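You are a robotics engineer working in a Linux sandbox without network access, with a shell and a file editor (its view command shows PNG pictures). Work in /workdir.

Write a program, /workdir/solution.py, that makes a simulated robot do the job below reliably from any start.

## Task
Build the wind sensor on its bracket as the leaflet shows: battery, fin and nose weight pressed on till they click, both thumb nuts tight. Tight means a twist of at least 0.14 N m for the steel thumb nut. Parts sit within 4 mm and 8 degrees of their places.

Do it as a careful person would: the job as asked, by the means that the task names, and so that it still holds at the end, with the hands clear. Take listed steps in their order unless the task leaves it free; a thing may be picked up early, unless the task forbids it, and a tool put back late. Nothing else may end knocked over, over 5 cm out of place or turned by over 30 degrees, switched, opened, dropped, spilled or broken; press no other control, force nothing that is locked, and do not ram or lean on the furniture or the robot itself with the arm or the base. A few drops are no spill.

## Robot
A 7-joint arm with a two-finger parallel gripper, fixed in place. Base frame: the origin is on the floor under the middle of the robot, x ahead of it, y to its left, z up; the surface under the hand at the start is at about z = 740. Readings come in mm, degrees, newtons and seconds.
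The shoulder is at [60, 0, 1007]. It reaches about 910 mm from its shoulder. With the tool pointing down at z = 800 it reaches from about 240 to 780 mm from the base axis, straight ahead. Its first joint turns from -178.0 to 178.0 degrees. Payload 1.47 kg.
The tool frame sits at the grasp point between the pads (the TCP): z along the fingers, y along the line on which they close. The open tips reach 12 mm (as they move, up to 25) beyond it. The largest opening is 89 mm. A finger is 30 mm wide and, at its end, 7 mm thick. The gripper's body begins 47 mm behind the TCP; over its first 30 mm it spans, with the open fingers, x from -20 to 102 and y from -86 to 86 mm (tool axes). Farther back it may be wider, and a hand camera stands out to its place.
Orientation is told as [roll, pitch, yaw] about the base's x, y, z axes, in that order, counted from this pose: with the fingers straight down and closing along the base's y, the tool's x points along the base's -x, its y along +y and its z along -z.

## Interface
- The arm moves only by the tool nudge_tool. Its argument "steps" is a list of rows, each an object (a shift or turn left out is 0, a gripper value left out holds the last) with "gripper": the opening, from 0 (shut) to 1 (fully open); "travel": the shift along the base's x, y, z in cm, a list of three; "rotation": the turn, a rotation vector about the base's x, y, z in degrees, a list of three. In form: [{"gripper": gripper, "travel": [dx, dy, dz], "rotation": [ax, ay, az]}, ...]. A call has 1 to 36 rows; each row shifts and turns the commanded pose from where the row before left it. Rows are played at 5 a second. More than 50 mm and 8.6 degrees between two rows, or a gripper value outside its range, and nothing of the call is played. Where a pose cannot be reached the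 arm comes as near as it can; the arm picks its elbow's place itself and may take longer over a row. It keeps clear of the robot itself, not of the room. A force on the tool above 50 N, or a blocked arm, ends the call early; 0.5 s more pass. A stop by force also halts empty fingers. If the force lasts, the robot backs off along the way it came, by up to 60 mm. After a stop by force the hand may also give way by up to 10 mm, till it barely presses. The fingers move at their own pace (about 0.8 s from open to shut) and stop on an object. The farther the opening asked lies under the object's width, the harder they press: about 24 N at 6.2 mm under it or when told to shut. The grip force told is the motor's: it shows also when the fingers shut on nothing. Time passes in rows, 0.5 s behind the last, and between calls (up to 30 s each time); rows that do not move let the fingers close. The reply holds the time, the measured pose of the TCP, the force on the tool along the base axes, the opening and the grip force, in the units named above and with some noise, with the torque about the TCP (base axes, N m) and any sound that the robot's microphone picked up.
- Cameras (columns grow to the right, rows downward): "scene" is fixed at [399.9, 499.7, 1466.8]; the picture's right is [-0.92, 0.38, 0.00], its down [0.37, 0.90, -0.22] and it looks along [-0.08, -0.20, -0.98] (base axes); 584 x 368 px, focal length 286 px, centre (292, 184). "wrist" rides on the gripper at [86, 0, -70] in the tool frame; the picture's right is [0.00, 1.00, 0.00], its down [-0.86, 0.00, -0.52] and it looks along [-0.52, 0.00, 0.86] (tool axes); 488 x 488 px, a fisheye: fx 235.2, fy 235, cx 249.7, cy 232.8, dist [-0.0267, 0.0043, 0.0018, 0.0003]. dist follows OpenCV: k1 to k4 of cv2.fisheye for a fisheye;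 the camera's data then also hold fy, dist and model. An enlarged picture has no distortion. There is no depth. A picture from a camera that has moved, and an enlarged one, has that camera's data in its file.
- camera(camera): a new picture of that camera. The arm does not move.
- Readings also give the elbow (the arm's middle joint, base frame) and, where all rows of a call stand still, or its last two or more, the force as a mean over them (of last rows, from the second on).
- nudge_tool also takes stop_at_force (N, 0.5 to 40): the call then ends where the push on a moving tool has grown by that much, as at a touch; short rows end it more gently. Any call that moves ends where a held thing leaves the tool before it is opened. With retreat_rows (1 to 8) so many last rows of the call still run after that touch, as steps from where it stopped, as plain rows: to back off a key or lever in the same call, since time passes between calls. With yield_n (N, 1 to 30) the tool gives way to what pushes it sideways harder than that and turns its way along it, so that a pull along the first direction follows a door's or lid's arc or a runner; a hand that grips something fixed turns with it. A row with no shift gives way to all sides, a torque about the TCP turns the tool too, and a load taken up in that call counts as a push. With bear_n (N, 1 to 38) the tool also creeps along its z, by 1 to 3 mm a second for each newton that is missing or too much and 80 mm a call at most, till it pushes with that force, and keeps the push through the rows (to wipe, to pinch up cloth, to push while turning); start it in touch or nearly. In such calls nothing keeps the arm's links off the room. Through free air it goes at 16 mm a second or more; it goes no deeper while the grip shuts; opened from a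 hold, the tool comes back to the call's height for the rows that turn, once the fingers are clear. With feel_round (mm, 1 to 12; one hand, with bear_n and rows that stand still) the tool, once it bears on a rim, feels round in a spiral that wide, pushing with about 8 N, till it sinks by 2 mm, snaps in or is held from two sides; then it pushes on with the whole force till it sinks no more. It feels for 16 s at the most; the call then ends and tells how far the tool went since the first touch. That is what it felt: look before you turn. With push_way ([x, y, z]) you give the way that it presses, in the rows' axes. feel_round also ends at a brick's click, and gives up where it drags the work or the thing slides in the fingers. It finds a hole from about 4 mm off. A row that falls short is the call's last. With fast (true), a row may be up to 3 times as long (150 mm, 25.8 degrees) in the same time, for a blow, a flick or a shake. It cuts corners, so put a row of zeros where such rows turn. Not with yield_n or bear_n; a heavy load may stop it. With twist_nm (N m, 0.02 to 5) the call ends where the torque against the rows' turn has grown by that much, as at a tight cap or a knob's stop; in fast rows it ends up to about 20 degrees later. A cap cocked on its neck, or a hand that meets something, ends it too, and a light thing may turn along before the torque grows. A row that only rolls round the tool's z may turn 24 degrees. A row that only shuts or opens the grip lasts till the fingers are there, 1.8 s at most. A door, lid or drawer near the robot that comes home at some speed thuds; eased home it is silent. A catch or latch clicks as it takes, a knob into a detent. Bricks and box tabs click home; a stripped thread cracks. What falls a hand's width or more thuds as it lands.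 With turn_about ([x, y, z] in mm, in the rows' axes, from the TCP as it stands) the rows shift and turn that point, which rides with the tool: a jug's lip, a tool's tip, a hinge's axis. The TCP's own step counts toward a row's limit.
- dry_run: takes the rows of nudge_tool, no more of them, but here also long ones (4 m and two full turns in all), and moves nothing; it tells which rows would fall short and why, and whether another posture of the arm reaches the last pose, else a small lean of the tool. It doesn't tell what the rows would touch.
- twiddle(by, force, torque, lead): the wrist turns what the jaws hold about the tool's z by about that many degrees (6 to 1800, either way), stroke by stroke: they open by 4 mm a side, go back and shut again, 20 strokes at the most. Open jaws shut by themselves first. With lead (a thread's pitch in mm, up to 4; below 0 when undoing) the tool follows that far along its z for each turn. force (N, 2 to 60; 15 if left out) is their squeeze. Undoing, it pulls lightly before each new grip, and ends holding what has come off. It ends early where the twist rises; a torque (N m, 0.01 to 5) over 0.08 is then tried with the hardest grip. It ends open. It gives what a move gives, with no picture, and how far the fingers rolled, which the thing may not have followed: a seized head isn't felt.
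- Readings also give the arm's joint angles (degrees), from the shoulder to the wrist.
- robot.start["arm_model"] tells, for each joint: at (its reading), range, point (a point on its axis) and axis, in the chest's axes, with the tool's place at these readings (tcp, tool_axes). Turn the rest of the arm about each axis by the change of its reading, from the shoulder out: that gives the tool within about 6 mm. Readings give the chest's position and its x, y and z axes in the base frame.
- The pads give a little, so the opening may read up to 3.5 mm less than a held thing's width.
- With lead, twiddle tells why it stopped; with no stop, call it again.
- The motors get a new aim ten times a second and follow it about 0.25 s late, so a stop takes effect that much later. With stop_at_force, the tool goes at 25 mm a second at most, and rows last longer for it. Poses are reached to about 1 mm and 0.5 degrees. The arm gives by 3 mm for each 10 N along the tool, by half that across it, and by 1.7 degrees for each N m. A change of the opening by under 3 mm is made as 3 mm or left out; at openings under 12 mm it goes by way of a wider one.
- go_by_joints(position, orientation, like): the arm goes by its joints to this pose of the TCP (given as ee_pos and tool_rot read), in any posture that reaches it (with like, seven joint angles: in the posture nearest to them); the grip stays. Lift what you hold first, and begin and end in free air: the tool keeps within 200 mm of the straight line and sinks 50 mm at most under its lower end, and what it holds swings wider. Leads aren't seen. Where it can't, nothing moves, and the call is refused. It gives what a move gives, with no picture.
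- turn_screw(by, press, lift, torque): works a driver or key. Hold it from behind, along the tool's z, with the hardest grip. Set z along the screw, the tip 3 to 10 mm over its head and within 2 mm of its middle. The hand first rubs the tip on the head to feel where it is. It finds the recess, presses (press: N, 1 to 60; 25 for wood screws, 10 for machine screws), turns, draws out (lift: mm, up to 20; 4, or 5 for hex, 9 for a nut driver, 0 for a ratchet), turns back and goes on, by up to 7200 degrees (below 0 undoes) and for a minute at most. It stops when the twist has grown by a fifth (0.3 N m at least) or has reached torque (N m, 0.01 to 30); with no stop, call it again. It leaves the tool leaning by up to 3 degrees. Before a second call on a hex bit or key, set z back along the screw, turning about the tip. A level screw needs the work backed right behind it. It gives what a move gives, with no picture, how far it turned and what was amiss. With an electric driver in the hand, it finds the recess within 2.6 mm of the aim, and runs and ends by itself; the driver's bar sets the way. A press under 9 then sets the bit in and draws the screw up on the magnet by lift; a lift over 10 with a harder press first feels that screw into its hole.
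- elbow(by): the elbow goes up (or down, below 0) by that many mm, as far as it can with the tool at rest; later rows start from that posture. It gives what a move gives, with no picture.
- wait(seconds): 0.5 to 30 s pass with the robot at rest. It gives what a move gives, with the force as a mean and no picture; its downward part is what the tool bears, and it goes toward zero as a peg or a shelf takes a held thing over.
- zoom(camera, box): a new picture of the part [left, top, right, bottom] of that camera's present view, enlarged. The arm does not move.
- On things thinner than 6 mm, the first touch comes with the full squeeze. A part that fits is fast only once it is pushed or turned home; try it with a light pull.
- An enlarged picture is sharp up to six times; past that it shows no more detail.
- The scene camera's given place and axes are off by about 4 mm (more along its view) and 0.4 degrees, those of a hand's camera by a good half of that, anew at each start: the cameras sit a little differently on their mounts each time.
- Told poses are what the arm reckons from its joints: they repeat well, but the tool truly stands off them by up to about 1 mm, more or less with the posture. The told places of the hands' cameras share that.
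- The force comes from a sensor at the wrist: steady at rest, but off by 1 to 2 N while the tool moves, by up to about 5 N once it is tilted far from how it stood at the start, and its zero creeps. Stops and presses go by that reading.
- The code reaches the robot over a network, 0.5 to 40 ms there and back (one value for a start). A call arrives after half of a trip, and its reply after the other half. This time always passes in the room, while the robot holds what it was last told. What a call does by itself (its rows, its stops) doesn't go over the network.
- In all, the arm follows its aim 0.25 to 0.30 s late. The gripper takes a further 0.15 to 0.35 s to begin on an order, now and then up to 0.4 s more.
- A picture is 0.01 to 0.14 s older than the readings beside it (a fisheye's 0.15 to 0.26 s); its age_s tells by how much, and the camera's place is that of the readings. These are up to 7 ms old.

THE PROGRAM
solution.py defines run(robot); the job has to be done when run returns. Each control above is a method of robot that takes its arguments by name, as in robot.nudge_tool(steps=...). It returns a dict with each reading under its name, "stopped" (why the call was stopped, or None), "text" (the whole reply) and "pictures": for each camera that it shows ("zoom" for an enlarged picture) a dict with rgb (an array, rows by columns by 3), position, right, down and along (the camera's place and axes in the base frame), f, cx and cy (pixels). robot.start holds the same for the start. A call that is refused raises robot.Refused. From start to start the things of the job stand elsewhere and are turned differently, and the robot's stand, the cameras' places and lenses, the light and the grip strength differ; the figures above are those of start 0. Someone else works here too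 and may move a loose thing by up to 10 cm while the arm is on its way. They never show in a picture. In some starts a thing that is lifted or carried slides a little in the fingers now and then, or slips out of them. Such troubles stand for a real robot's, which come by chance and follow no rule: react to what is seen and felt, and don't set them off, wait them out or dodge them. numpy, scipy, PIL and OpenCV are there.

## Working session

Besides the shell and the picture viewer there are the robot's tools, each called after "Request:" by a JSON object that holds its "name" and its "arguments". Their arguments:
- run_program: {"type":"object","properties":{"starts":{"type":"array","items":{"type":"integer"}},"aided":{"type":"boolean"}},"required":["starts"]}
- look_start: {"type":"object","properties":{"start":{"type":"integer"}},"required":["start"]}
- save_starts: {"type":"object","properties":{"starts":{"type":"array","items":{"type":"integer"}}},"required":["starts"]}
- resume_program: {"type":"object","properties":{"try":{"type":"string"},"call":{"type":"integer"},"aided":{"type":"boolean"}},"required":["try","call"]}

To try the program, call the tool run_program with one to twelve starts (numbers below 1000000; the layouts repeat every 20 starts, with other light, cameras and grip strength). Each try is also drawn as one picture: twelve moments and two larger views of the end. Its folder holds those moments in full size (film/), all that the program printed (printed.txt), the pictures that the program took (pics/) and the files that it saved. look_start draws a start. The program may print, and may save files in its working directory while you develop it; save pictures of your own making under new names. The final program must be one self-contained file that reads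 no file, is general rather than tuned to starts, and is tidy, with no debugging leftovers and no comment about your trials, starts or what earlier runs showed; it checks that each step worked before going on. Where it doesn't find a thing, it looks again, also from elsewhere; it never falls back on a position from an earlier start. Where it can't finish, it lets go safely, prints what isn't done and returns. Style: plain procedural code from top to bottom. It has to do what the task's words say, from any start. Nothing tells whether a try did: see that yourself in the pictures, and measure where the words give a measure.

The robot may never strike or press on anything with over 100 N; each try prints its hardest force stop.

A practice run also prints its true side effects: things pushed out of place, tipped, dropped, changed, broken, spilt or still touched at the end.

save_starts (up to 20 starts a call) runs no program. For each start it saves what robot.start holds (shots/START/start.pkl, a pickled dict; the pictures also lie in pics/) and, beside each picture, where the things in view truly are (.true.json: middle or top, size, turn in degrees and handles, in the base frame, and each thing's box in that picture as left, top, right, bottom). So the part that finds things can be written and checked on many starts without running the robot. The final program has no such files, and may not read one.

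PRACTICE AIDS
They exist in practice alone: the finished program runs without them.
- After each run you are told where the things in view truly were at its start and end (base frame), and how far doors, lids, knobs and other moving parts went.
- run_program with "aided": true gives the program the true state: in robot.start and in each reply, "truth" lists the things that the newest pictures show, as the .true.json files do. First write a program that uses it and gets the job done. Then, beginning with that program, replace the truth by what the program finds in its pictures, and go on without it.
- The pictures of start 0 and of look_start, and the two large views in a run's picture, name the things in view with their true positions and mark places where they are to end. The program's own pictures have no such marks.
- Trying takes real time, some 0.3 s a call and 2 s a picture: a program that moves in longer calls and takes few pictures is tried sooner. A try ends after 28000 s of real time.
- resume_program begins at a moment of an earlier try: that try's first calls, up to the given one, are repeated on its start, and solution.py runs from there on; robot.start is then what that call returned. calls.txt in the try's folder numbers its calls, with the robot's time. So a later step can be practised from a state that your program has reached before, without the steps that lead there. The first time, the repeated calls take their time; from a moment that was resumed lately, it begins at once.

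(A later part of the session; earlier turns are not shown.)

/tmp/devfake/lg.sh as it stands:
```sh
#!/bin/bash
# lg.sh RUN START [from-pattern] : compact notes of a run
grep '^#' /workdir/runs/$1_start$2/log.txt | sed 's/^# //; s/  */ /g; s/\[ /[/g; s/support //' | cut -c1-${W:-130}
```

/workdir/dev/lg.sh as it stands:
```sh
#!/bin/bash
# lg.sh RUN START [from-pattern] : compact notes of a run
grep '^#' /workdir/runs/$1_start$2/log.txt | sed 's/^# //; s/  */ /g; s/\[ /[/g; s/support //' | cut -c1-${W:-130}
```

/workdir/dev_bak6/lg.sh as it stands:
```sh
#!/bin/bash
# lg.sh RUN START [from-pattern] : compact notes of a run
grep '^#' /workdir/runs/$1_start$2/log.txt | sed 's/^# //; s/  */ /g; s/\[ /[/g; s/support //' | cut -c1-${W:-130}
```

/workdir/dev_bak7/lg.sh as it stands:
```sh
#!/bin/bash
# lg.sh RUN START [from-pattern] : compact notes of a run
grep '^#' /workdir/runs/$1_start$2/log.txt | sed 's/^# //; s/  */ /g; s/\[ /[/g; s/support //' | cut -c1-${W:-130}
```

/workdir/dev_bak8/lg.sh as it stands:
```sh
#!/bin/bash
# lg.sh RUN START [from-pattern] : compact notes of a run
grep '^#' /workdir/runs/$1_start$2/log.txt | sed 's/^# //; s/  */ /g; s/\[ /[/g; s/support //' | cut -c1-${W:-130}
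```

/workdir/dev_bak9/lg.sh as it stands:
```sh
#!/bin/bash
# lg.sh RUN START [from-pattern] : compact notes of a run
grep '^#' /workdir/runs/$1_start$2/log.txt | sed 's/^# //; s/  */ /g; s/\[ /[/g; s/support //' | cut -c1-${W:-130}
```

Request:
{"name": "run_program", "arguments": {"starts": [206,207,208,209,210,211,212,213,214,215,216,217], "aided": true}}

```text
start 206: the program ran to its end; ended at 1206 s after 633 calls; force stops 0; side effects: none; picture: runs/053_start206/film.png
truly, at the start (base frame, mm): bearing middle [420.0, 144.0, 751.0], turned 45.0 degrees; bearing middle [816.0, 255.0, 751.0], turned 48.0 degrees; rotor hub middle [657.0, 303.0, 754.0], turned -90.0 degrees; wind cup middle [394.0, 256.0, 748.0], turned 107.0 degrees; wind cup middle [453.0, 337.0, 748.0], turned 131.0 degrees; wind cup middle [508.0, 384.0, 748.0], turned 92.0 degrees; vane arm middle [624.0, -270.0, 754.0], turned -1.0 degrees; tail fin middle [632.0, -113.0, 787.0], turned -80.0 degrees; nose weight middle [497.0, 44.0, 751.0], turned 172.0 degrees; sensor battery middle [570.0, 278.0, 756.0], turned 177.0 degrees; steel thumb nut middle [757.0, 198.0, 748.0], turned 6.0 degrees; steel thumb nut middle [786.0, 26.0, 748.0], turned -133.0 degrees; cup stand middle [608.0, 500.0, 752.0], turned -90.0 degrees
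truly, at the end (base frame, mm): bearing middle [620.0, 51.0, 831.0], turned 17.0 degrees; rotor hub middle [620.0, 290.0, 822.0], turned 28.0 degrees; wind cup middle [649.0, 247.0, 827.0], turned -62.0 degrees; wind cup middle [643.0, 337.0, 826.0], turned 58.0 degrees; wind cup middle [568.0, 286.0, 827.0], turned 179.0 degrees; vane arm middle [620.0, 18.0, 856.0], turned -90.0 degrees; tail fin middle [620.0, -65.0, 888.0], turned -91.0 degrees; nose weight middle [620.0, 103.0, 865.0], turned -63.0 degrees; sensor battery middle [620.0, 170.0, 798.0], turned -91.0 degrees; steel thumb nut middle [620.0, 50.0, 879.0], turned 90.0 degrees; steel thumb nut middle [620.0, 290.0, 845.0], turned -73.0 degrees; fin stand middle [630.0, -107.0, 748.0], turned -80.0 degrees
fit_part: the fingers missed the nut 2
fit_part: stopped on the way (stopped in row 5: the held thing left the tool; the commanded pose is now the measured one)
The wind sensor is built.

start 207: the program ran to its end; ended at 1033 s after 564 calls; force stops 0; side effects: none; picture: runs/053_start207/film.png
truly, at the start (base frame, mm): bearing middle [638.0, -22.0, 751.0], turned -38.0 degrees; bearing middle [615.0, -85.0, 751.0], turned -113.0 degrees; rotor hub middle [223.0, 352.0, 754.0], turned 74.0 degrees; wind cup middle [443.0, 342.0, 748.0], turned 45.0 degrees; wind cup middle [652.0, 296.0, 748.0], turned -45.0 degrees; wind cup middle [473.0, 469.0, 748.0], turned 34.0 degrees; vane arm middle [515.0, 118.0, 754.0], turned 1.0 degrees; tail fin middle [868.0, 59.0, 787.0], turned -75.0 degrees; nose weight middle [694.0, -28.0, 751.0], turned -142.0 degrees; sensor battery middle [575.0, 346.0, 756.0], turned -76.0 degrees; steel thumb nut middle [632.0, 365.0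, 748.0], turned 68.0 degrees; steel thumb nut middle [673.0, 195.0, 748.0], turned 148.0 degrees
truly, at the end (base frame, mm): bearing middle [686.0, 120.0, 831.0], turned -24.0 degrees; rotor hub middle [517.0, 290.0, 822.0], turned 72.0 degrees; wind cup middle [500.0, 339.0, 827.0], turned 103.0 degrees; wind cup middle [568.0, 279.0, 827.0], turned -17.0 degrees; wind cup middle [482.0, 251.0, 826.0], turned -138.0 degrees; vane arm middle [709.0, 97.0, 856.0], turned -46.0 degrees; tail fin middle [766.0, 37.0, 888.0], turned -47.0 degrees; nose weight middle [649.0, 158.0, 865.0], turned -121.0 degrees; sensor battery middle [601.0, 205.0, 798.0], turned -45.0 degrees; steel thumb nut middle [516.0, 290.0, 845.0], turned -157.0 degrees; steel thumb nut middle [686.0, 120.0, 879.0], turned 104.0 degrees
The wind sensor is built.

start 208: the program ran to its end; ended at 1175 s after 627 calls; force stops 0; side effects: none; picture: runs/053_start208/film.png
truly, at the start (base frame, mm): bearing middle [348.0, 383.0, 751.0], turned 74.0 degrees; bearing middle [564.0, 141.0, 751.0], turned -10.0 degrees; rotor hub middle [197.0, 554.0, 754.0], turned -64.0 degrees; wind cup middle [291.0, 541.0, 748.0], turned 155.0 degrees; wind cup middle [453.0, 575.0, 752.0], turned 169.0 degrees; wind cup middle [533.0, 529.0, 748.0], turned 54.0 degrees; vane arm middle [703.0, 178.0, 754.0], turned -49.0 degrees; tail fin middle [810.0, 256.0, 787.0], turned -52.0 degrees; nose weight middle [855.0, 93.0, 751.0], turned -98.0 degrees; sensor battery middle [479.0, 386.0, 756.0], turned -82.0 degrees; steel thumb nut middle [339.0, 452.0, 748.0], turned 63.0 degrees; steel thumb nut middle [226.0, 410.0, 748.0], turned 25.0 degrees
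truly, at the end (base frame, mm): bearing middle [651.0, 297.0, 831.0], turned 33.0 degrees; rotor hub middle [481.0, 467.0, 822.0], turned -166.0 degrees; wind cup middle [533.0, 458.0, 826.0], turned -16.0 degrees; wind cup middle [448.0, 427.0, 827.0], turned -135.0 degrees; wind cup middle [463.0, 516.0, 826.0], turned 104.0 degrees; vane arm middle [674.0, 274.0, 856.0], turned -45.0 degrees; tail fin middle [733.0, 216.0, 888.0], turned -46.0 degrees; nose weight middle [614.0, 334.0, 865.0], turned -114.0 degrees; sensor battery middle [566.0, 382.0, 798.0], turned -44.0 degrees; steel thumb nut middle [651.0, 297.0, 879.0], turned 18.0 degrees; steel thumb nut middle [481.0, 467.0, 845.0], turned 71.0 degrees
fit_part: the fingers missed the cup 2
The wind sensor is built.

start 209: the program ran to its end; ended at 1405 s after 730 calls; force stops 0; side effects: none; picture: runs/053_start209/film.png
truly, at the start (base frame, mm): bearing middle [609.0, -12.0, 751.0], turned 75.0 degrees; bearing middle [602.0, 56.0, 751.0], turned -148.0 degrees; rotor hub middle [479.0, 233.0, 754.0], turned -127.0 degrees; wind cup middle [432.0, 393.0, 752.0], turned 123.0 degrees; wind cup middle [544.0, 387.0, 748.0], turned 92.0 degrees; wind cup middle [345.0, 312.0, 748.0], turned -112.0 degrees; vane arm middle [529.0, 163.0, 754.0], turned 44.0 degrees; tail fin middle [931.0, 132.0, 787.0], turned -10.0 degrees; nose weight middle [664.0, 113.0, 751.0], turned 172.0 degrees; sensor battery middle [636.0, 263.0, 756.0], turned -149.0 degrees; steel thumb nut middle [802.0, 113.0, 748.0], turned 162.0 degrees; steel thumb nut middle [717.0, 274.0, 748.0], turned -114.0 degrees; cup stand middle [364.0, 432.0, 752.0], turned -46.0 degrees
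truly, at the end (base frame, mm): bearing middle [722.0, 85.0, 831.0], turned 90.0 degrees; rotor hub middle [551.0, 255.0, 822.0], turned -167.0 degrees; wind cup middle [517.0, 215.0, 827.0], turned -136.0 degrees; wind cup middle [602.0, 245.0, 827.0], turned -16.0 degrees; wind cup middle [534.0, 304.0, 826.0], turned 103.0 degrees; vane arm middle [744.0, 62.0, 856.0], turned -45.0 degrees; tail fin middle [802.0, 3.0, 888.0], turned -46.0 degrees; nose weight middle [684.0, 122.0, 865.0], turned -54.0 degrees; sensor battery middle [636.0, 170.0, 798.0], turned -44.0 degrees; steel thumb nut middle [721.0, 85.0, 879.0], turned 122.0 degrees; steel thumb nut middle [552.0, 255.0, 845.0], turned -69.0 degrees
fit_part: there is no way to take the cup 3
fit_part: there is no way to take the cup 2
The wind sensor is built.

start 210: the program ran to its end; ended at 1120 s after 586 calls; force stops 0; side effects: none; picture: runs/053_start210/film.png
truly, at the start (base frame, mm): bearing middle [566.0, 268.0, 751.0], turned 127.0 degrees; bearing middle [557.0, 408.0, 751.0], turned -116.0 degrees; rotor hub middle [236.0, 516.0, 754.0], turned -62.0 degrees; wind cup middle [309.0, 442.0, 748.0], turned 103.0 degrees; wind cup middle [670.0, 370.0, 748.0], turned -121.0 degrees; wind cup middle [571.0, 501.0, 748.0], turned 105.0 degrees; vane arm middle [742.0, -3.0, 754.0], turned 159.0 degrees; tail fin middle [931.0, 50.0, 787.0], turned -65.0 degrees; nose weight middle [750.0, 128.0, 751.0], turned -70.0 degrees; sensor battery middle [426.0, 319.0, 756.0], turned -160.0 degrees; steel thumb nut middle [531.0, 196.0, 748.0], turned 132.0 degrees; steel thumb nut middle [792.0, 165.0, 748.0], turned -101.0 degrees
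truly, at the end (base frame, mm): bearing middle [757.0, 191.0, 831.0], turned -102.0 degrees; rotor hub middle [587.0, 360.0, 822.0], turned -166.0 degrees; wind cup middle [553.0, 320.0, 827.0], turned -136.0 degrees; wind cup middle [638.0, 351.0, 827.0], turned -16.0 degrees; wind cup middle [569.0, 409.0, 827.0], turned 105.0 degrees; vane arm middle [779.0, 168.0, 856.0], turned -45.0 degrees; tail fin middle [838.0, 109.0, 888.0], turned -46.0 degrees; nose weight middle [719.0, 228.0, 865.0], turned 159.0 degrees; sensor battery middle [672.0, 276.0, 798.0], turned 135.0 degrees; steel thumb nut middle [587.0, 361.0, 845.0], turned 179.0 degrees; steel thumb nut middle [757.0, 191.0, 879.0], turned 95.0 degrees
The wind sensor is built.

start 211: the program ran to its end; ended at 1157 s after 610 calls; force stops 0; side effects: none; picture: runs/053_start211/film.png
truly, at the start (base frame, mm): bearing middle [156.0, 615.0, 751.0], turned 45.0 degrees; bearing middle [-180.0, 634.0, 751.0], turned -14.0 degrees; rotor hub middle [-270.0, 353.0, 754.0], turned -46.0 degrees; wind cup middle [66.0, 640.0, 748.0], turned -12.0 degrees; wind cup middle [-27.0, 488.0, 748.0], turned -95.0 degrees; wind cup middle [65.0, 473.0, 749.0], turned 178.0 degrees; vane arm middle [294.0, 426.0, 754.0], turned 85.0 degrees; tail fin middle [442.0, 655.0, 787.0], turned 5.0 degrees; nose weight middle [243.0, 571.0, 751.0], turned 177.0 degrees; sensor battery middle [256.0, 653.0, 756.0], turned 150.0 degrees; steel thumb nut middle [8.0, 393.0, 748.0], turned 37.0 degrees; steel thumb nut middle [190.0, 390.0, 748.0], turned 132.0 degrees; cup stand middle [-200.0, 508.0, 752.0], turned 0.0 degrees
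truly, at the end (base frame, mm): bearing middle [250.0, 520.0, 831.0], turned 3.0 degrees; rotor hub middle [10.0, 520.0, 822.0], turned -1.0 degrees; wind cup middle [15.0, 469.0, 827.0], turned -90.0 degrees; wind cup middle [53.0, 550.0, 826.0], turned 29.0 degrees; wind cup middle [-37.0, 542.0, 827.0], turned 149.0 degrees; vane arm middle [282.0, 520.0, 856.0], turned 0.0 degrees; tail fin middle [365.0, 520.0, 888.0], turned -1.0 degrees; nose weight middle [197.0, 520.0, 865.0], turned -122.0 degrees; sensor battery middle [130.0, 520.0, 798.0], turned 180.0 degrees; steel thumb nut middle [250.0, 520.0, 879.0], turned 163.0 degrees; steel thumb nut middle [10.0, 520.0, 845.0], turned -107.0 degrees; fin stand middle [436.0, 654.0, 748.0], turned 5.0 degrees
fit_part: the bearing 2 is no longer where it was
The wind sensor is built.

start 212: the program ran to its end; ended at 1274 s after 719 calls; force stops 0; side effects: none; picture: runs/053_start212/film.png
truly, at the start (base frame, mm): bearing middle [537.0, 18.0, 751.0], turned -19.0 degrees; bearing middle [769.0, -137.0, 751.0], turned -159.0 degrees; rotor hub middle [687.0, -187.0, 754.0], turned 28.0 degrees; wind cup middle [688.0, 216.0, 748.0], turned -155.0 degrees; wind cup middle [578.0, 189.0, 748.0], turned -47.0 degrees; wind cup middle [659.0, -57.0, 748.0], turned -15.0 degrees; vane arm middle [700.0, -446.0, 754.0], turned 18.0 degrees; tail fin middle [567.0, -596.0, 787.0], turned -53.0 degrees; nose weight middle [506.0, -345.0, 751.0], turned -26.0 degrees; sensor battery middle [721.0, -264.0, 756.0], turned 51.0 degrees; steel thumb nut middle [554.0, -260.0, 748.0], turned 141.0 degrees; steel thumb nut middle [581.0, -135.0, 748.0], turned -153.0 degrees; cup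 stand middle [668.0, 55.0, 752.0], turned -101.0 degrees
truly, at the end (base frame, mm): bearing middle [620.0, -350.0, 831.0], turned -158.0 degrees; rotor hub middle [620.0, -109.0, 822.0], turned -90.0 degrees; wind cup middle [650.0, -152.0, 826.0], turned -60.0 degrees; wind cup middle [568.0, -114.0, 826.0], turned 180.0 degrees; wind cup middle [641.0, -62.0, 826.0], turned 60.0 degrees; vane arm middle [620.0, -383.0, 856.0], turned -90.0 degrees; tail fin middle [620.0, -466.0, 888.0], turned -88.0 degrees; nose weight middle [620.0, -298.0, 865.0], turned -23.0 degrees; sensor battery middle [620.0, -230.0, 798.0], turned 90.0 degrees; steel thumb nut middle [620.0, -350.0, 879.0], turned 47.0 degrees; steel thumb nut middle [620.0, -110.0, 845.0], turned 23.0 degrees
fit_part: the fin doesn't seem to sit right
fit_part: the fin had to be dragged, and has to be found anew
The wind sensor is built.

start 213: the program ran to its end; ended at 1135 s after 609 calls; force stops 0; side effects: none; picture: runs/053_start213/film.png
truly, at the start (base frame, mm): bearing middle [602.0, 0.0, 751.0], turned 96.0 degrees; bearing middle [648.0, 368.0, 751.0], turned 15.0 degrees; rotor hub middle [363.0, 248.0, 754.0], turned 48.0 degrees; wind cup middle [556.0, 170.0, 748.0], turned -44.0 degrees; wind cup middle [351.0, 338.0, 748.0], turned 125.0 degrees; wind cup middle [694.0, 320.0, 748.0], turned -22.0 degrees; vane arm middle [797.0, -103.0, 754.0], turned 1.0 degrees; tail fin middle [916.0, 200.0, 787.0], turned -22.0 degrees; nose weight middle [772.0, 97.0, 751.0], turned -75.0 degrees; sensor battery middle [617.0, 451.0, 756.0], turned -87.0 degrees; steel thumb nut middle [249.0, 410.0, 748.0], turned 142.0 degrees; steel thumb nut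 middle [609.0, 340.0, 748.0], turned -135.0 degrees
truly, at the end (base frame, mm): bearing middle [721.0, 156.0, 831.0], turned -30.0 degrees; rotor hub middle [552.0, 326.0, 822.0], turned -46.0 degrees; wind cup middle [518.0, 286.0, 827.0], turned -136.0 degrees; wind cup middle [603.0, 317.0, 826.0], turned -16.0 degrees; wind cup middle [534.0, 375.0, 826.0], turned 104.0 degrees; vane arm middle [744.0, 132.0, 856.0], turned -45.0 degrees; tail fin middle [803.0, 73.0, 888.0], turned -46.0 degrees; nose weight middle [684.0, 192.0, 865.0], turned -177.0 degrees; sensor battery middle [636.0, 240.0, 798.0], turned -44.0 degrees; steel thumb nut middle [552.0, 325.0, 845.0], turned 158.0 degrees; steel thumb nut middle [721.0, 156.0, 879.0], turned -180.0 degrees
fit_part: the cup 2 sits too awkwardly in the hand
The wind sensor is built.

start 214: the program ran to its end; ended at 1146 s after 621 calls; force stops 0; side effects: none; picture: runs/053_start214/film.png
truly, at the start (base frame, mm): bearing middle [272.0, 396.0, 751.0], turned 97.0 degrees; bearing middle [281.0, 474.0, 751.0], turned -172.0 degrees; rotor hub middle [623.0, 529.0, 754.0], turned 64.0 degrees; wind cup middle [384.0, 428.0, 748.0], turned 178.0 degrees; wind cup middle [326.0, 806.0, 748.0], turned 105.0 degrees; wind cup middle [516.0, 512.0, 748.0], turned -162.0 degrees; vane arm middle [488.0, 227.0, 754.0], turned -47.0 degrees; tail fin middle [883.0, 310.0, 787.0], turned -51.0 degrees; nose weight middle [681.0, 411.0, 751.0], turned 103.0 degrees; sensor battery middle [621.0, 90.0, 756.0], turned -63.0 degrees; steel thumb nut middle [641.0, 171.0, 748.0], turned 0.0 degrees; steel thumb nut middle [267.0, 538.0, 748.0], turned 144.0 degrees; cup stand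 middle [324.0, 607.0, 752.0], turned -45.0 degrees
truly, at the end (base frame, mm): bearing middle [651.0, 297.0, 831.0], turned 173.0 degrees; rotor hub middle [480.0, 467.0, 822.0], turned -43.0 degrees; wind cup middle [460.0, 515.0, 826.0], turned 107.0 degrees; wind cup middle [449.0, 425.0, 827.0], turned -133.0 degrees; wind cup middle [532.0, 460.0, 827.0], turned -14.0 degrees; vane arm middle [673.0, 273.0, 856.0], turned -45.0 degrees; tail fin middle [732.0, 215.0, 888.0], turned -44.0 degrees; nose weight middle [613.0, 334.0, 865.0], turned 60.0 degrees; sensor battery middle [566.0, 382.0, 798.0], turned -45.0 degrees; steel thumb nut middle [481.0, 467.0, 845.0], turned 46.0 degrees; steel thumb nut middle [651.0, 297.0, 879.0], turned 130.0 degrees
fit_part: the cup 3 sits too awkwardly in the hand
The wind sensor is built.

start 215: the program ran to its end; ended at 1048 s after 541 calls; force stops 0; side effects: none; picture: runs/053_start215/film.png
truly, at the start (base frame, mm): bearing middle [405.0, 319.0, 751.0], turned 65.0 degrees; bearing middle [662.0, 331.0, 751.0], turned 165.0 degrees; rotor hub middle [455.0, 189.0, 754.0], turned 53.0 degrees; wind cup middle [299.0, 473.0, 748.0], turned -24.0 degrees; wind cup middle [489.0, 519.0, 748.0], turned 39.0 degrees; wind cup middle [459.0, 568.0, 750.0], turned 39.0 degrees; vane arm middle [655.0, 100.0, 754.0], turned -149.0 degrees; tail fin middle [873.0, 87.0, 787.0], turned -31.0 degrees; sensor battery middle [649.0, -56.0, 756.0], turned -75.0 degrees; steel thumb nut middle [538.0, 166.0, 748.0], turned -51.0 degrees; steel thumb nut middle [699.0, 11.0, 748.0], turned -8.0 degrees
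truly, at the end (base frame, mm): bearing middle [686.0, 191.0, 831.0], turned 149.0 degrees; rotor hub middle [516.0, 361.0, 822.0], turned -46.0 degrees; wind cup middle [567.0, 352.0, 827.0], turned -16.0 degrees; wind cup middle [498.0, 410.0, 826.0], turned 104.0 degrees; wind cup middle [482.0, 321.0, 827.0], turned -136.0 degrees; vane arm middle [708.0, 167.0, 856.0], turned -46.0 degrees; tail fin middle [765.0, 107.0, 888.0], turned -48.0 degrees; nose weight middle [650.0, 229.0, 865.0], turned -160.0 degrees; sensor battery middle [601.0, 276.0, 798.0], turned -45.0 degrees; steel thumb nut middle [516.0, 361.0, 845.0], turned -6.0 degrees; steel thumb nut middle [686.0, 191.0, 879.0], turned 37.0 degrees
The wind sensor is built.

start 216: the program ran to its end; ended at 1770 s after 1087 calls; force stops 1, the hardest at 50 N; side effects: none; picture: runs/053_start216/film.png
truly, at the start (base frame, mm): bearing middle [157.0, 352.0, 751.0], turned 57.0 degrees; bearing middle [41.0, 474.0, 751.0], turned -90.0 degrees; rotor hub middle [462.0, 182.0, 754.0], turned -161.0 degrees; wind cup middle [330.0, 492.0, 748.0], turned 85.0 degrees; wind cup middle [207.0, 455.0, 748.0], turned -103.0 degrees; wind cup middle [415.0, 595.0, 748.0], turned 16.0 degrees; vane arm middle [595.0, 25.0, 754.0], turned -43.0 degrees; tail fin middle [616.0, 179.0, 787.0], turned -71.0 degrees; nose weight middle [574.0, 370.0, 751.0], turned -104.0 degrees; sensor battery middle [449.0, 447.0, 756.0], turned 51.0 degrees; steel thumb nut middle [404.0, 321.0, 748.0], turned -85.0 degrees; steel thumb nut middle [266.0, 401.0, 748.0], turned -142.0 degrees; fin stand middle [615.0, 184.0, 748.0], turned -71.0 degrees
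truly, at the end (base frame, mm): bearing middle [545.0, 262.0, 831.0], turned -104.0 degrees; rotor hub middle [375.0, 432.0, 822.0], turned 75.0 degrees; wind cup middle [342.0, 391.0, 827.0], turned -135.0 degrees; wind cup middle [427.0, 423.0, 826.0], turned -15.0 degrees; wind cup middle [357.0, 480.0, 826.0], turned 105.0 degrees; vane arm middle [568.0, 239.0, 856.0], turned -44.0 degrees; tail fin middle [628.0, 181.0, 888.0], turned -45.0 degrees; nose weight middle [508.0, 298.0, 865.0], turned -116.0 degrees; sensor battery middle [460.0, 346.0, 798.0], turned 135.0 degrees; steel thumb nut middle [544.0, 262.0, 879.0], turned -133.0 degrees; steel thumb nut middle [375.0, 431.0, 845.0], turned 175.0 degrees; fin stand middle [614.0, 184.0, 748.0], turned -71.0 degrees
fit_part: stopped on the way (the held thing left the tool; the commanded pose is now the measured one)
fit_part: stopped on the way (the held thing left the tool; the commanded pose is now the measured one)
fit_part: the bearing 2 isn't seen in the hand
fit_part: the cup 2 sits too awkwardly in the hand
fit_part: the fin doesn't go in
fit_part: the fin had to be dragged, and has to be found anew
fit_part: the fingers missed the fin
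fit_part: the fingers missed the fin
The wind sensor is built.

start 217: the program ran to its end; ended at 1137 s after 629 calls; force stops 0; side effects: none; picture: runs/053_start217/film.png
truly, at the start (base frame, mm): bearing middle [488.0, 41.0, 751.0], turned -106.0 degrees; bearing middle [612.0, 94.0, 751.0], turned 23.0 degrees; rotor hub middle [573.0, 454.0, 754.0], turned 166.0 degrees; wind cup middle [370.0, 282.0, 748.0], turned -38.0 degrees; wind cup middle [306.0, 544.0, 748.0], turned -145.0 degrees; wind cup middle [486.0, 232.0, 748.0], turned -79.0 degrees; vane arm middle [721.0, -29.0, 754.0], turned -19.0 degrees; tail fin middle [928.0, -55.0, 787.0], turned -44.0 degrees; sensor battery middle [710.0, 264.0, 756.0], turned -73.0 degrees; steel thumb nut middle [715.0, 161.0, 748.0], turned -69.0 degrees; steel thumb nut middle [606.0, 352.0, 748.0], turned -65.0 degrees; cup stand middle [395.0, 395.0, 752.0], turned -45.0 degrees
truly, at the end (base frame, mm): bearing middle [722.0, 85.0, 831.0], turned -91.0 degrees; rotor hub middle [552.0, 255.0, 822.0], turned -165.0 degrees; wind cup middle [604.0, 247.0, 826.0], turned -15.0 degrees; wind cup middle [533.0, 303.0, 827.0], turned 106.0 degrees; wind cup middle [519.0, 214.0, 827.0], turned -135.0 degrees; vane arm middle [744.0, 62.0, 856.0], turned -45.0 degrees; tail fin middle [803.0, 4.0, 888.0], turned -46.0 degrees; nose weight middle [684.0, 122.0, 865.0], turned -111.0 degrees; sensor battery middle [636.0, 170.0, 798.0], turned 134.0 degrees; steel thumb nut middle [721.0, 85.0, 879.0], turned -21.0 degrees; steel thumb nut middle [552.0, 255.0, 845.0], turned 40.0 degrees
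The wind sensor is built.
```

```bash
cd /workdir/dev; W=150 ./lg.sh 053 216 | tail -90
```

```text
felt [-0.09 0.23 19.31 0.13 0.14 -0.25] [0.3 -0.5 1.4]
felt [-0.21 0.1 20.05 -0.09 -0.36 0.22] [0.4 -0.1 1.8]
measure fin 200 [-0.01 0.14 -0.1 -0.18 -0.02 -0.2 ] 0.79 97
measure vane 202 [-0.65 -0.17 0.29 0.3 1.95 0.28] 0.85 355
measure fin 203 [0.04 -0.16 0.1 -0.16 0.02 0.04] 0.75 102
felt [-0.32 0.45 19.31 0.18 0.14 -0.18] [-0.4 -0.1 0.9]
felt [-0.02 -0.66 19.68 -0.34 0.23 0.24] [0. 0.3 1.2]
felt [0.03 0.38 19.98 0.18 0.14 -0.18] [-0.1 0.1 1.2]
felt [0.23 0.16 19.56 0.18 -0.36 -0.18] [-0.1 -0.3 1.2]
felt [-0.37 -0.18 19.42 -0.34 0.23 0.24] [-0.1 -0.4 1. ]
felt [0.29 0.16 19.25 0.18 -0.36 -0.18] [0. -0.3 1.4]
felt [-0.12 0.11 19.85 0.15 0.24 0.32] [0.2 -0.3 0.9]
felt [-0.12 -0.55 19.14 -0.31 0.24 -0.26] [0.1 -0.1 1.1]
felt [0.99 0.43 19.91 0.16 -0.26 0.32] [-0.3 -0.4 0.8]
felt [-0.19 0.19 18.97 0.19 0.23 -0.28] [-0.4 -0.2 1.1]
felt [0.26 -0.55 20.05 -0.31 -0.16 -0.26] [-0.3 -0.3 0.8]
measure fin 204 [-0.04 0.09 -0.14 -0.13 -0.03 -0.22] 0.78 102
measure vane 206 [-0.36 -0.62 -0.06 -2.07 0.35 0.37] 0.86 355
measure fin 207 [0.02 -0.12 0.05 -0.04 0.01 0.13] 0.86 107
felt [0.74 0.01 19.39 -0.01 -0.28 0.25] [-0.1 0. 1.3]
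felt [-0.34 0.16 19.46 0.08 0.32 0.26] [-0.1 0.1 0.9]
felt [0.05 0.22 19.53 0.01 -0.18 -0.25] [-0.2 -0.1 0.9]
felt [0.65 -0.31 19.4 0.01 -0.18 -0.15] [0. 0.2 1.1]
felt [-0.73 -0.07 19.4 -0.02 0.32 0.35] [-0.3 0.3 1.3]
felt [0.58 0.09 19.28 0.01 -0.18 -0.15] [-0.1 -0.2 1.2]
felt [0.07 -0.06 19.79 0.01 -0.18 -0.15] [-0.1 0.1 1. ]
felt [0.46 0.1 19.26 -0.01 0.22 0.25] [0. -0.3 0.7]
felt [-0.46 -0.05 20.09 0.01 0.22 -0.25] [0. 0. 1.1]
felt [-0.11 0.5 18.79 -0.01 -0.28 0.25] [-0.1 0. 0.8]
felt [0.84 0.05 16.53 0.01 0.32 -0.25] [-0.2 -0.3 1. ]
TROUBLE the fin doesn't go in
measure fin 208 [0.01 0.11 0. -0.4 -0. 0.11] 0.78 132
measure fin 209 [0. -0.15 -0.04 -0.05 -0.01 -0.01] 0.91 127
measure fin 210 [1.39 -0.23 0.06 0. -0. -179.81] 0.70 229
measure fin 211 [1.88 -0.22 -0.24 0. 0. -0.28] 0.43 520
pick_out fin stand 214 1 0.86 0.96 111 33 [613.5 183.91 739.67] [0. 0. 1.]
identify fin 215 [590.97 250.07 752. ] 0.48 0.93 0.47 0.93 0.65 0.93 0.56 0.43 0.45 0.53 0.44 0.56 0.61 0.44 0.93 0.24 0.62 0.38 0.34
identified 0.93 691 [601.39 222.36 768.68] [-1. 0. 0.03]
drag fin [592.66 248.3 802.88] 145.0 [20. 34.64 0. ]
TROUBLE the fin had to be dragged, and has to be found anew
pick_out fin stand 219 1 0.86 0.79 126 36 [613.88 183.99 740.13] [0. 0. 1.]
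identify fin 220 [606.53 252.04 752. ] 0.60 0.62 0.57 0.68 0.71 0.71 0.59 0.67 0.39 0.20 0.28 0.26 0.20 0.23 0.73 0.21 0.19 0.46 0.33
identified 0.73 866 [621.44 229.99 758.2 ] [-0.04 0.98 -0.2 ]
aside fin 18.161559098129267 16.35 [0. 0. 0.] [590.36 34.74 748. ] 89.99999999999999
measure fin 223 [0.29 -0.65 1.69 2.01 0.14 1.84] 0.82 274
measure fin 224 [-0.51 0.8 -0.18 -0.49 0.16 -0.58] 0.89 183
measure fin 225 [-0.09 0.23 -0.27 0.06 0.07 -0.23] 0.92 184
measure fin 226 [-1.04 -0.49 -0.47 0. -0.32 -0. ] 0.83 276
plan fin 17.24828246979971 15.35 -30 [0. 0. 0.]
swing vane -30 vane 0.03332065979468769
measure vane 227 [-0.16 0.51 0.02 0.93 -0.42 0.83] 0.84 289
measure vane 228 [0.41 -0.82 0.02 -1.24 -0.38 0.37] 0.92 288
measure fin 229 [0.29 -0.58 0.11 0. 0.01 0. ] 0.90 289
TROUBLE the fingers missed the fin
measure fin 230 [8.03 -0.57 -5.88 0. 2.79 0. ] 0.77 567
plan fin 17.242317887056743 15.35 0 [0. 0. 0.]
measure fin 232 [0.1 -0.44 0.05 -0. -0.07 -0. ] 0.90 289
TROUBLE the fingers missed the fin
measure fin 233 [9.05 -0.52 -7.13 0. 3.22 0. ] 0.72 612
plan fin 19.243882978095034 15.35 0 [0. 0. 0.]
measure fin 235 [-0.02 -0.48 -0.12 0. -0.11 -0. ] 0.91 289
measure fin 236 [-0.25 0.51 0.65 0.4 0.49 -1.34] 0.96 199
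measure fin 237 [0.21 -0.41 0.15 -0.05 -0.17 0.47] 0.91 197
measure vane 239 [-0.25 1.55 -0.81 -0.15 0.15 0.05] 0.86 357
measure fin 240 [0.02 -0.06 0.02 -0.01 0.01 0.09] 0.90 198
felt [0.68 -0.3 9.86 -0.01 0.14 0.07] [0.3 0. 1.3]
felt [1.07 0.24 1.47 -0.01 -0.06 0.17] [-2.2 -2.2 0.6]
measure vane 242 [-0.02 -0.77 0.36 0.94 0.75 0.07] 0.73 369
measure fin 243 [0.18 0.26 2.14 -0.19 -0.21 0.32] 0.93 229
measure vane 245 [0.74 -0.08 -0.14 0.23 -1.07 0.41] 0.70 339
measure fin 246 [-0.48 0.26 -2.51 -0.17 0.83 1.09] 1.00 205
sits fin [-0.48 0.26 -2.51] 0.846374461390239
checkpoint e 1039
measure hub 247 [0.5 0.52 0.73 0.71 -1.52 1.04] 0.89 360
measure hub 249 [0.13 -0.07 -0.05 -1.59 1.07 -0.34] 0.91 343
review cup 3 248 [-0.03 -0.47 -0.47 0.99 4.09 -0.92] 0.8925213
sits cup 3 [-0.03 -0.47 -0.47] 4.212117924031432
measure hub 251 [-0.33 0.58 0.06 0.96 0.52 -1.17] 0.89 324
measure hub 253 [0.37 -0.06 0.26 -0.73 -0.68 0.97] 0.95 363
review cup 1 252 [0.33 -0. 0.56 0.61 5.07 -0.51] 0.9655192
sits cup 1 [0.33 -0. 0.56] 5.105952929274273
measure hub 255 [-0.6 -0.53 -0.09 0.21 -0.42 -0.12] 0.97 382
measure hub 257 [0.39 0.28 0.21 0.02 0.99 0.2 ] 0.88 371
review cup 2 256 [0.26 -0.79 -0.05 0.64 4.85 -0.61] 0.8826831
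sits cup 2 [0.26 -0.79 -0.05] 4.893755204615993
measure hub 259 [-0.41 -0.18 -0.67 -0.64 0.05 0.15] 0.90 494
measure vane 260 [-0.78 0.26 0.06 -0.34 0.7 0.12] 0.80 307
swing vane 90.00104876048692 vane 0.5352055091194824
measure vane 261 [-0.09 -0.12 0.54 -0.36 0.12 0.11] 0.83 233
measure vane 262 [-0.74 -0.15 -0.22 1.6 1.79 0.51] 0.72 250
```

```bash
cd /workdir/dev; W=150 ./lg.sh 053 212 | tail -50; echo ------; W=150 ./lg.sh 053 209 | head -70
```

```text
felt [-0.46 -0.12 0.79 -0.18 -0.1 -0.14] [0. -0.1 0. ]
measure vane 145 [-0.72 -0.06 -0.22 -0.53 1.46 8.58] 0.92 470
measure fin 146 [5.84 0.11 -0.3 2.69 0.98 0.29] 0.63 209
sits fin [5.84 0.11 -0.3 ] 2.858296151168746
TROUBLE the fin doesn't seem to sit right
measure vane 148 [0.1 0.19 -0.07 0.68 0.26 -0.15] 0.84 348
measure vane 151 [-0.08 -0.16 -0.36 0.05 0.08 0.39] 0.91 360
review fin 149 [1.76 -2.83 17.76 -10.37 -11.06 0.03] 0.3374626
identify fin 154 [587.9 -499.84 752. ] 0.84 0.84 0.84 0.20 0.22 0.83 0.21 0.20 0.27 0.23 0.84 0.22 0.84 0.22 0.84 0.23 0.26 0.76 0.44
identified 0.84 868 [593.91 -474.92 742.32] [-0.07 1. 0.01]
drag fin [592.14 -506.82 772.81] 152.0 [-103.92 60. 0. ]
TROUBLE the fin had to be dragged, and has to be found anew
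pick_out fin stand 158 1 0.89 0.99 126 22 [564.75 -590.1 740.34] [0. 0. 1.]
identify fin 159 [496.5 -448.14 752. ] 0.70 0.70 0.69 0.44 0.69 0.43 0.41 0.69 0.34 0.70 0.32 0.38 0.68 0.37 0.70 0.23 0.22 0.70 0.36
identified 0.70 889 [500.49 -423.12 742.46] [0.09 1. -0.04]
plan fin 18.138966809432965 15.35 90 [0. 0. 0.]
swing vane 90 vane 0.46002233370828693
measure vane 162 [0.22 -0.33 0.49 -1.49 -0.97 -0.15] 0.78 300
measure vane 163 [0.48 -1.39 -0.17 0.03 0.34 0.27] 0.68 282
measure fin 164 [-0.43 -0.57 0.51 0. 0.4 0. ] 0.92 324
measure fin 165 [0.14 0.46 -0.2 -1.02 0.51 0.32] 0.95 236
measure fin 166 [-0.19 -0.19 -0.17 -0.73 -0.02 -2.1 ] 0.92 240
measure vane 168 [-0.6 0.94 -0.32 0.6 0.35 -0.7 ] 0.88 279
measure fin 169 [-0.14 -0.24 -0.25 0.27 0.17 -0.27] 0.89 243
felt [-0.36 -0.06 10.65 0.22 0.03 -0.02] [0. 0.2 0.4]
felt [0.24 -0.55 10.16 -0.21 -0.16 -0.05] [0.6 0.2 1. ]
felt [-1.04 0.76 3.47 -0.02 0.03 -0.28] [0.1 1.4 -0.3]
measure vane 171 [0.31 0.12 0.12 0.17 0.15 0.48] 0.85 280
measure fin 172 [-0.54 0.28 -2.22 0.01 0.96 2.16] 0.93 206
measure vane 174 [0.09 -0.74 0.04 0.9 0.37 1.46] 0.88 253
measure fin 175 [0.1 -0.28 0.79 -0.53 -0.26 1.3 ] 0.99 199
sits fin [0.1 -0.28 0.79] 0.5937873241337474
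checkpoint e 675
measure hub 176 [-0.07 0.16 0.05 0.08 -0.06 -0.33] 0.81 329
measure hub 178 [-0.19 -0.23 0.13 -0.3 -1.19 0.22] 0.78 345
review cup 3 177 [0.5 0.04 -0.99 1.33 5.6 -0.41] 0.8864258
sits cup 3 [0.5 0.04 -0.99] 5.759415151065097
measure hub 180 [-0.09 0.28 -0.18 0.29 1.34 -0.09] 0.82 353
measure hub 182 [0.48 0. -0.05 -0.9 -0.51 -0.08] 0.97 328
review cup 1 181 [0.32 0.42 0.28 -0.26 4.11 -0.31] 0.90809757
sits cup 1 [0.32 0.42 0.28] 4.121022362711434
measure hub 184 [-0.5 -0.39 -0.06 -0.26 0.45 0.19] 0.96 353
measure hub 186 [0.03 0.76 0.06 0.85 -1.49 -0.25] 0.86 340
review cup 2 185 [1.08 0.17 0.38 -3.25 5.09 -0.6 ] 0.93525547
sits cup 2 [1.08 0.17 0.38] 6.0360279701039845
measure hub 188 [-0.03 -0.44 -0.26 -0.63 1.37 -0.18] 0.87 457
measure vane 189 [0.27 0.59 0.01 -1.22 -0.11 -0.27] 0.64 246
swing vane -94.07532148660188 vane 2.2180945433515062
measure vane 190 [-0.01 -0.5 0.14 -0.71 -0.85 -0.03] 0.76 227
measure vane 191 [-0.94 -1.6 0.05 -0.15 0.43 0.56] 0.73 227
------
pick_out bracket 1 1 0.89 0.78 759 20 [634.73 168.32 736.23] [-0. 0. 1.]
leaflet 0.5518987915248406
mount [-0.84 -1. -3.68 -0.05 0.02 -0.09] [636.04 169.94 740. ] -44.87014862239419 12
pick_out cup stand 16 1 0.93 0.85 384 46 [363.29 430.59 740.1 ] [0. 0. 1.]
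pick_out fin stand 17 1 0.81 0.84 124 23 [923.53 134.16 739.94] [0. 0. 1.]
pick_out fin 18 1 0.73 0.96 85 2 [922.34 133.81 756.93] [0. 0. 1.]
pick_out vane 19 1 0.69 0.83 372 14 [504.55 139.61 739.45] [0. 0. 1.]
pick_out hub 20 1 0.84 0.82 486 18 [478.04 232.43 740.78] [0. 0. 1.]
pick_out cup 21 1 0.65 0.64 392 7 [452.33 371.55 747.34] [0.19 -0.98 0.02]
pick_out cup 22 1 0.61 0.94 370 72 [550.64 354.97 745.16] [0.2 -0.98 0.01]
pick_out cup 23 1 0.39 0.82 260 46 [349.03 345.92 745.4 ] [0.2 -0.98 0.01]
pick_out battery 24 1 0.72 0.97 156 18 [634.81 262.89 740.05] [0. 0. 1.]
pick_out nose 25 1 0.64 0.98 59 1 [662.94 113.67 739.99] [0. 0. 1.]
pick_out nut 26 1 0.71 0.91 138 1 [800.69 113.86 740.08] [0. 0. 1.]
pick_out nut 27 1 0.71 0.93 137 1 [716.06 273.93 740.14] [0. 0. 1.]
pick_out bearing 28 1 0.81 0.79 187 1 [601.3 55.82 739.95] [0. 0. 1.]
pick_out bearing 29 1 0.78 0.85 189 1 [608.13 -11.72 739.97] [0. 0. 1.]
pick_out cup 31 1 0.61 0.74 163 66 [416.74 358.26 746.04] [0.2 -0.97 0.13]
measure cup 3 32 [-1.03 -5.14 7.82 3.43 11.8 -0.26] 0.89 395
measure fin 34 [2.25 -0.19 -0.44 0. 0. -0.39] 0.87 580
checkpoint 0 61
TROUBLE there is no way to take the cup 3
measure nut 1 36 [0.52 -0.37 0.13 0. 0. -0. ] 0.99 257
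measure fin 38 [-0.33 -0.02 0.04 0. 0. 0.09] 0.89 571
identify cup 41 [453.42 369.49 752. ] 0.28 0.34 0.32 0.31 0.29 0.29 0.30 0.28 0.25 0.23 0.29 0.27 0.26 0.27 0.36 0.67 0.45
identify cup 45 [455.02 370.87 752. ] 0.30 0.28 0.27 0.24 0.27 0.23 0.31 0.29 0.24 0.27 0.27 0.25 0.25 0.29 0.32 0.31 0.36
identify cup 48 [687.5 138.39 752. ] 0.26 0.24 0.24 0.24 0.27 0.22 0.22 0.24 0.23 0.37 0.38 0.40 0.27 0.39 0.64 0.33 0.35
identify cup 55 [689.76 138.42 752. ] 0.20 0.18 0.23 0.23 0.16 0.22 0.34 0.19 0.22 0.15 0.19 0.30 0.33 0.17 0.34 0.37 0.26
identify cup 58 [608.39 219.8 752. ] 0.21 0.30 0.23 0.31 0.22 0.26 0.27 0.25 0.24 0.24 0.22 0.20 0.26 0.24 0.36 0.40 0.30
identify cup 63 [397.8 266.23 752. ] 0.30 0.22 0.25 0.24 0.23 0.16 0.18 0.14 0.16 0.20 0.20 0.16 0.10 0.15 0.37 0.92 0.45
identified 0.92 760 [350.76 345.5 747.1 ] [0.2 -0.98 0.01]
aside nose 13.235666901417538 6.2 [-7.5 -12.99 0. ] [180.65 479.97 741. ] 0.0
measure nose 66 [0.31 0.28 -0.21 0. 0. 0. ] 0.99 77
measure nose 67 [0.24 0.56 0.15 1.19 -0.13 -0.01] 1.00 61
measure nose 68 [0.22 0.03 -0.36 -0.27 -0.4 -0.06] 1.00 61
measure nose 69 [-0.57 -0.25 -0.34 0. 0. 0. ] 1.00 77
plan battery 5.090283689706235 1.0 0 [0. 0. 0.]
measure battery 70 [0.39 -0.03 -0.13 0. 0. -0.91] 1.00 125
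measure battery 71 [0.05 0.81 -0.63 0.36 -0.31 -0.06] 1.00 102
measure battery 72 [-0.05 -0.17 0.24 0.62 -0.05 -0.03] 1.00 102
measure bracket 73 [0.07 -0.11 0.07 0. 0. 0. ] 0.84 149
measure battery 74 [0.12 -0.07 0.08 0.03 -0.21 -0.11] 1.00 102
felt [0.2 0.67 9.64 0.21 -0.27 0.21] [-2. -0.3 1.2]
measure battery 75 [0.18 0.02 0.29 0.45 0.01 0.75] 1.00 92
sits battery [-0.18 -0.02 0.29] 0.44523902526644626
checkpoint 1 211
plan bearing 1 2.470333519151793 0.0 0 [0. 0. 0.]
measure bearing 1 76 [0.08 0.18 0.38 0. 0. -0. ] 1.00 187
measure bearing 1 77 [0.01 -0.3 0.1 -0.04 -0. 0. ] 0.98 169
measure bearing 1 78 [-0.04 0.05 -0.17 -0.05 0.1 -0. ] 0.96 169
measure bracket 79 [-0.28 -0. 0.08 0. 0. 0. ] 0.93 235
measure bearing 1 80 [-0.02 0.03 -0.02 0.01 0.01 -0. ] 0.97 169
felt [0.08 0. 0.08 -0.03 0.03 -0.13] [0. -0.2 2.7]
measure bearing 1 81 [0.18 -0.21 0.39 -0.08 -0.06 -0. ] 1.00 127
sits bearing 1 [0.21 0.18 0.39] 0.095521615351658
checkpoint 2 237
plan bearing 2 2.39641682476379 0.0 0 [0. 0. 0.]
measure bearing 2 82 [0.17 0.22 0.04 0. 0. -0. ] 1.00 187
measure bearing 2 83 [0.07 0.06 0.4 0.19 0.08 0. ] 0.90 158
measure bearing 2 84 [0.18 0. -0.03 -0.02 -0.18 0. ] 0.95 159
measure bracket 85 [0.06 -0.19 -0.07 0. 0. 0. ] 0.98 283
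measure bearing 2 86 [-0.02 -0.08 0.12 -0.05 0.09 -0. ] 0.96 158
felt [0.31 0.03 0.41 -0.06 0.1 -0.13] [0.3 0.4 1.7]
measure bearing 2 87 [0.34 -0.07 0.13 -0.09 -0.22 -0. ] 1.00 126
sits bearing 2 [0.23 0.26 0.13] 0.2401586149252285
checkpoint 3 263
plan hub 0.15420203659857287 0.0 0 [0. 0. 0.]
measure hub 88 [0.42 0.03 -0.02 0. 0. -0.02] 0.98 469
measure hub 89 [0.02 0.32 -0.23 0.17 -0.02 -0.09] 0.95 306
measure hub 90 [-0.03 0.07 -0.02 0.1 -0.1 0.01] 0.90 305
```

```bash
cd /workdir/dev; W=150 ./lg.sh 053 216 | grep -n "checkpoint" ; W=150 ./lg.sh 053 216 | awk '/checkpoint 11/{f=1} f' | head -32; grep -n "force" /workdir/runs/053_start216/calls.txt | head; grep -n -i "50 N\|above" /workdir/runs/053_start216/log.txt | head
```

```text
27:checkpoint 0 83
42:checkpoint 1 133
52:checkpoint 2 160
101:checkpoint 3 372
111:checkpoint 4 399
124:checkpoint 5 431
154:checkpoint 6 523
168:checkpoint 7 566
185:checkpoint 8 626
198:checkpoint 9 654
211:checkpoint 10 683
223:checkpoint 11 719
314:checkpoint e 1039
checkpoint 11 719
plan fin 2.399895142017639 0.0 -60 [0. 0. 0.]
swing vane -60 vane 0.5156955222037045
measure vane 192 [-0.06 0.27 0.32 0.83 0.16 -0.05] 0.83 276
measure vane 193 [0.63 -0.66 -0.2 -1.09 -0.02 0.29] 0.84 287
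measure fin 194 [-0.4 -0.05 0.47 0. 0. -0.1 ] 0.94 286
measure fin 195 [-0.01 0.33 0.01 0.16 0.01 -0.05] 0.68 75
measure fin 196 [0. -0.32 -0.01 -0.1 -0. 0.16] 0.86 77
measure vane 198 [-0.14 0.3 -0.34 1.81 0.24 -0.17] 0.86 423
measure fin 199 [-7.89 0.04 6.27 -0.13 9.03 -0.06] 0.88 93
felt [0.17 0.16 19.97 0.11 0.04 0.25] [0.2 0.1 1.5]
felt [0.18 0.1 19.61 0.13 0.04 -0.25] [0.1 -0.1 1.4]
felt [-0.19 -0.1 20.32 -0.39 0.14 0.17] [0.3 0. 1.1]
felt [0.08 -0. 19.69 0.03 -0.46 -0.26] [0.3 -0.2 1.6]
felt [0.12 0. 19.78 0.11 0.14 0.25] [0.3 -0.1 1.4]
felt [0.12 0.57 19.56 0.13 0.14 -0.25] [0.1 0. 1.8]
felt [0.06 -0.4 20.19 0.11 0.14 0.25] [0.3 -0.4 1.6]
felt [0.1 0.17 19.32 -0.37 -0.36 -0.23] [0.4 -0.2 1.3]
felt [0.2 -0.68 20.37 0.11 0.14 0.25] [0.6 0. 1.2]
felt [-0.09 0.23 19.31 0.13 0.14 -0.25] [0.3 -0.5 1.4]
felt [-0.21 0.1 20.05 -0.09 -0.36 0.22] [0.4 -0.1 1.8]
measure fin 200 [-0.01 0.14 -0.1 -0.18 -0.02 -0.2 ] 0.79 97
measure vane 202 [-0.65 -0.17 0.29 0.3 1.95 0.28] 0.85 355
measure fin 203 [0.04 -0.16 0.1 -0.16 0.02 0.04] 0.75 102
felt [-0.32 0.45 19.31 0.18 0.14 -0.18] [-0.4 -0.1 0.9]
felt [-0.02 -0.66 19.68 -0.34 0.23 0.24] [0. 0.3 1.2]
felt [0.03 0.38 19.98 0.18 0.14 -0.18] [-0.1 0.1 1.2]
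felt [0.23 0.16 19.56 0.18 -0.36 -0.18] [-0.1 -0.3 1.2]
felt [-0.37 -0.18 19.42 -0.34 0.23 0.24] [-0.1 -0.4 1. ]
felt [0.29 0.16 19.25 0.18 -0.36 -0.18] [0. -0.3 1.4]
felt [-0.12 0.11 19.85 0.15 0.24 0.32] [0.2 -0.3 0.9]
felt [-0.12 -0.55 19.14 -0.31 0.24 -0.26] [0.1 -0.1 1.1]
322:250 nudge_tool {'steps': (1, [0.0, 0.0, 0.0], [0.0, 0.0, 0.0])} t 326.3 real 648 [82.4, 698.7, 778.2] [0.0, 0.0, -120.0] [0.5, 0.0, -0.4] [-0.03, 0.06, -0.02] 21.6 28.1 [87.3, 60.6, 1.7, 55.3, -1.6, 64.0, 28.8] {'mean force': [0.37, -0.06, -0.31]} 
579:450 nudge_tool {'steps': (1, [0.3, 2.27, -11.33], [-0.05, -0.12, -0.11])} t 605.9 real 1131 [20.5, 583.0, 806.0] [0.1, 11.4, -89.5] [0.2, 0.5, 0.0] [-0.08, 0.05, 0.03] 53.2 0.1 [93.2, 27.2, 0.8, 112.4, -2.4, 29.0, 5.4] {} 
981:750 nudge_tool {'steps': (2, [-0.24, 0.55, -9.49], [-0.02, -0.09, -0.33])} t 1310.2 real 2101 [510.1, 149.3, 920.4] [-0.3, 3.1, -107.3] [0.1, -0.2, -0.7] [0.01, 0.04, 0.04] 4.0 25.2 [18.1, 2.7, -0.9, 122.2, 3.4, 53.6, -57.4] {} 
1115:850 nudge_tool {'steps': (1, [1.81, 1.63, -1.28], [-0.31, 0.09, -0.35])} t 1409.1 real 2299 [510.8, 148.6, 913.4] [0.6, -6.1, -106.4] [0.5, -0.7, -0.3] [0.09, 0.06, 0.01] 4.0 25.4 [18.7, 6.5, 1.8, 117.8, -6.4, 59.1, -49.7] {} 
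1242:950 nudge_tool {'steps': (1, [0.0, 0.0, 0.0], [0.0, 0.0, 0.0])} t 1592.9 real 2596 [531.5, 218.9, 870.0] [0.7, 0.0, -105.4] [0.1, -0.7, -0.2] [0.03, 0.01, 0.01] 12.0 27.6 [23.6, 15.4, 1.6, 114.3, -1.2, 49.7, -48.7] {'mean force': [0.01, -0.59, -0.2]} 
1257:963 nudge_tool {'steps': (1, [0.0, 0.0, 0.0], [0.0, 0.0, 0.0])} t 1608.4 real 2615 [561.5, 39.2, 767.4] [0.1, -0.1, 172.8] [0.2, -0.8, 0.5] [0.05, 0.02, 0.01] 0.0 22.5 [4.8, 24.4, -0.3, 120.9, 0.1, 34.8, 11.7] {'mean force': [-0.71, 0.01, 2.28], 'stops so far': '1, the hardest at 50 N', 'stopped': 'stopped in row 1: the force on the tool passed its limit at 50 N (the '} 
1258:964 nudge_tool {'steps': (1, [0.0, 0.0, 0.0], [0.0, 0.0, 0.0])} t 1609.7 real 2616 [561.4, 39.2, 767.2] [0.1, -0.2, 172.8] [0.2, -0.1, -0.6] [-0.01, 0.03, 0.01] 42.8 0.1 [4.8, 24.5, -0.3, 120.9, 0.1, 34.8, 11.7] {'mean force': [0.08, -0.3, 0.1], 'stops so far': '1, the hardest at 50 N'} 
1259:965 nudge_tool {'steps': (6, [0.08, 0.06, 40.0], [0.0, 0.0, -0.0]), 'stop_at_force': 15} t 1611.9 real 2618 [560.9, 39.1, 808.0] [0.1, -0.1, 172.8] [0.2, -0.6, -0.5] [0.05, 0.04, 0.01] 42.8 0.1 [4.8, 19.3, -0.3, 120.4, 0.1, 40.4, 11.7] {'stops so far': '1, the hardest at 50 N'} 
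1261:966 nudge_tool {'steps': (2, [-23.04, 2.71, 22.01], [0.09, -0.11, 3.85])} t 1612.8 real 2619 [537.4, 42.3, 828.8] [0.1, 0.0, 176.5] [0.1, -0.3, -0.5] [0.03, 0.03, 0.01] 42.8 0.0 [4.7, 13.2, 0.4, 125.2, -0.2, 41.6, 8.7] {'stops so far': '1, the hardest at 50 N'} 
1262:967 wait {'seconds': 0.6} t 1613.9 real 2620 [537.9, 42.1, 829.3] [0.1, 0.0, 176.5] [0.0, -0.3, -0.1] [0.02, 0.01, 0.0] 42.8 0.1 [4.7, 13.2, 0.4, 125.0, -0.2, 41.8, 8.7] {'mean force': [0.12, -0.33, -0.08], 'stops so far': '1, the hardest at 50 N'} 
```

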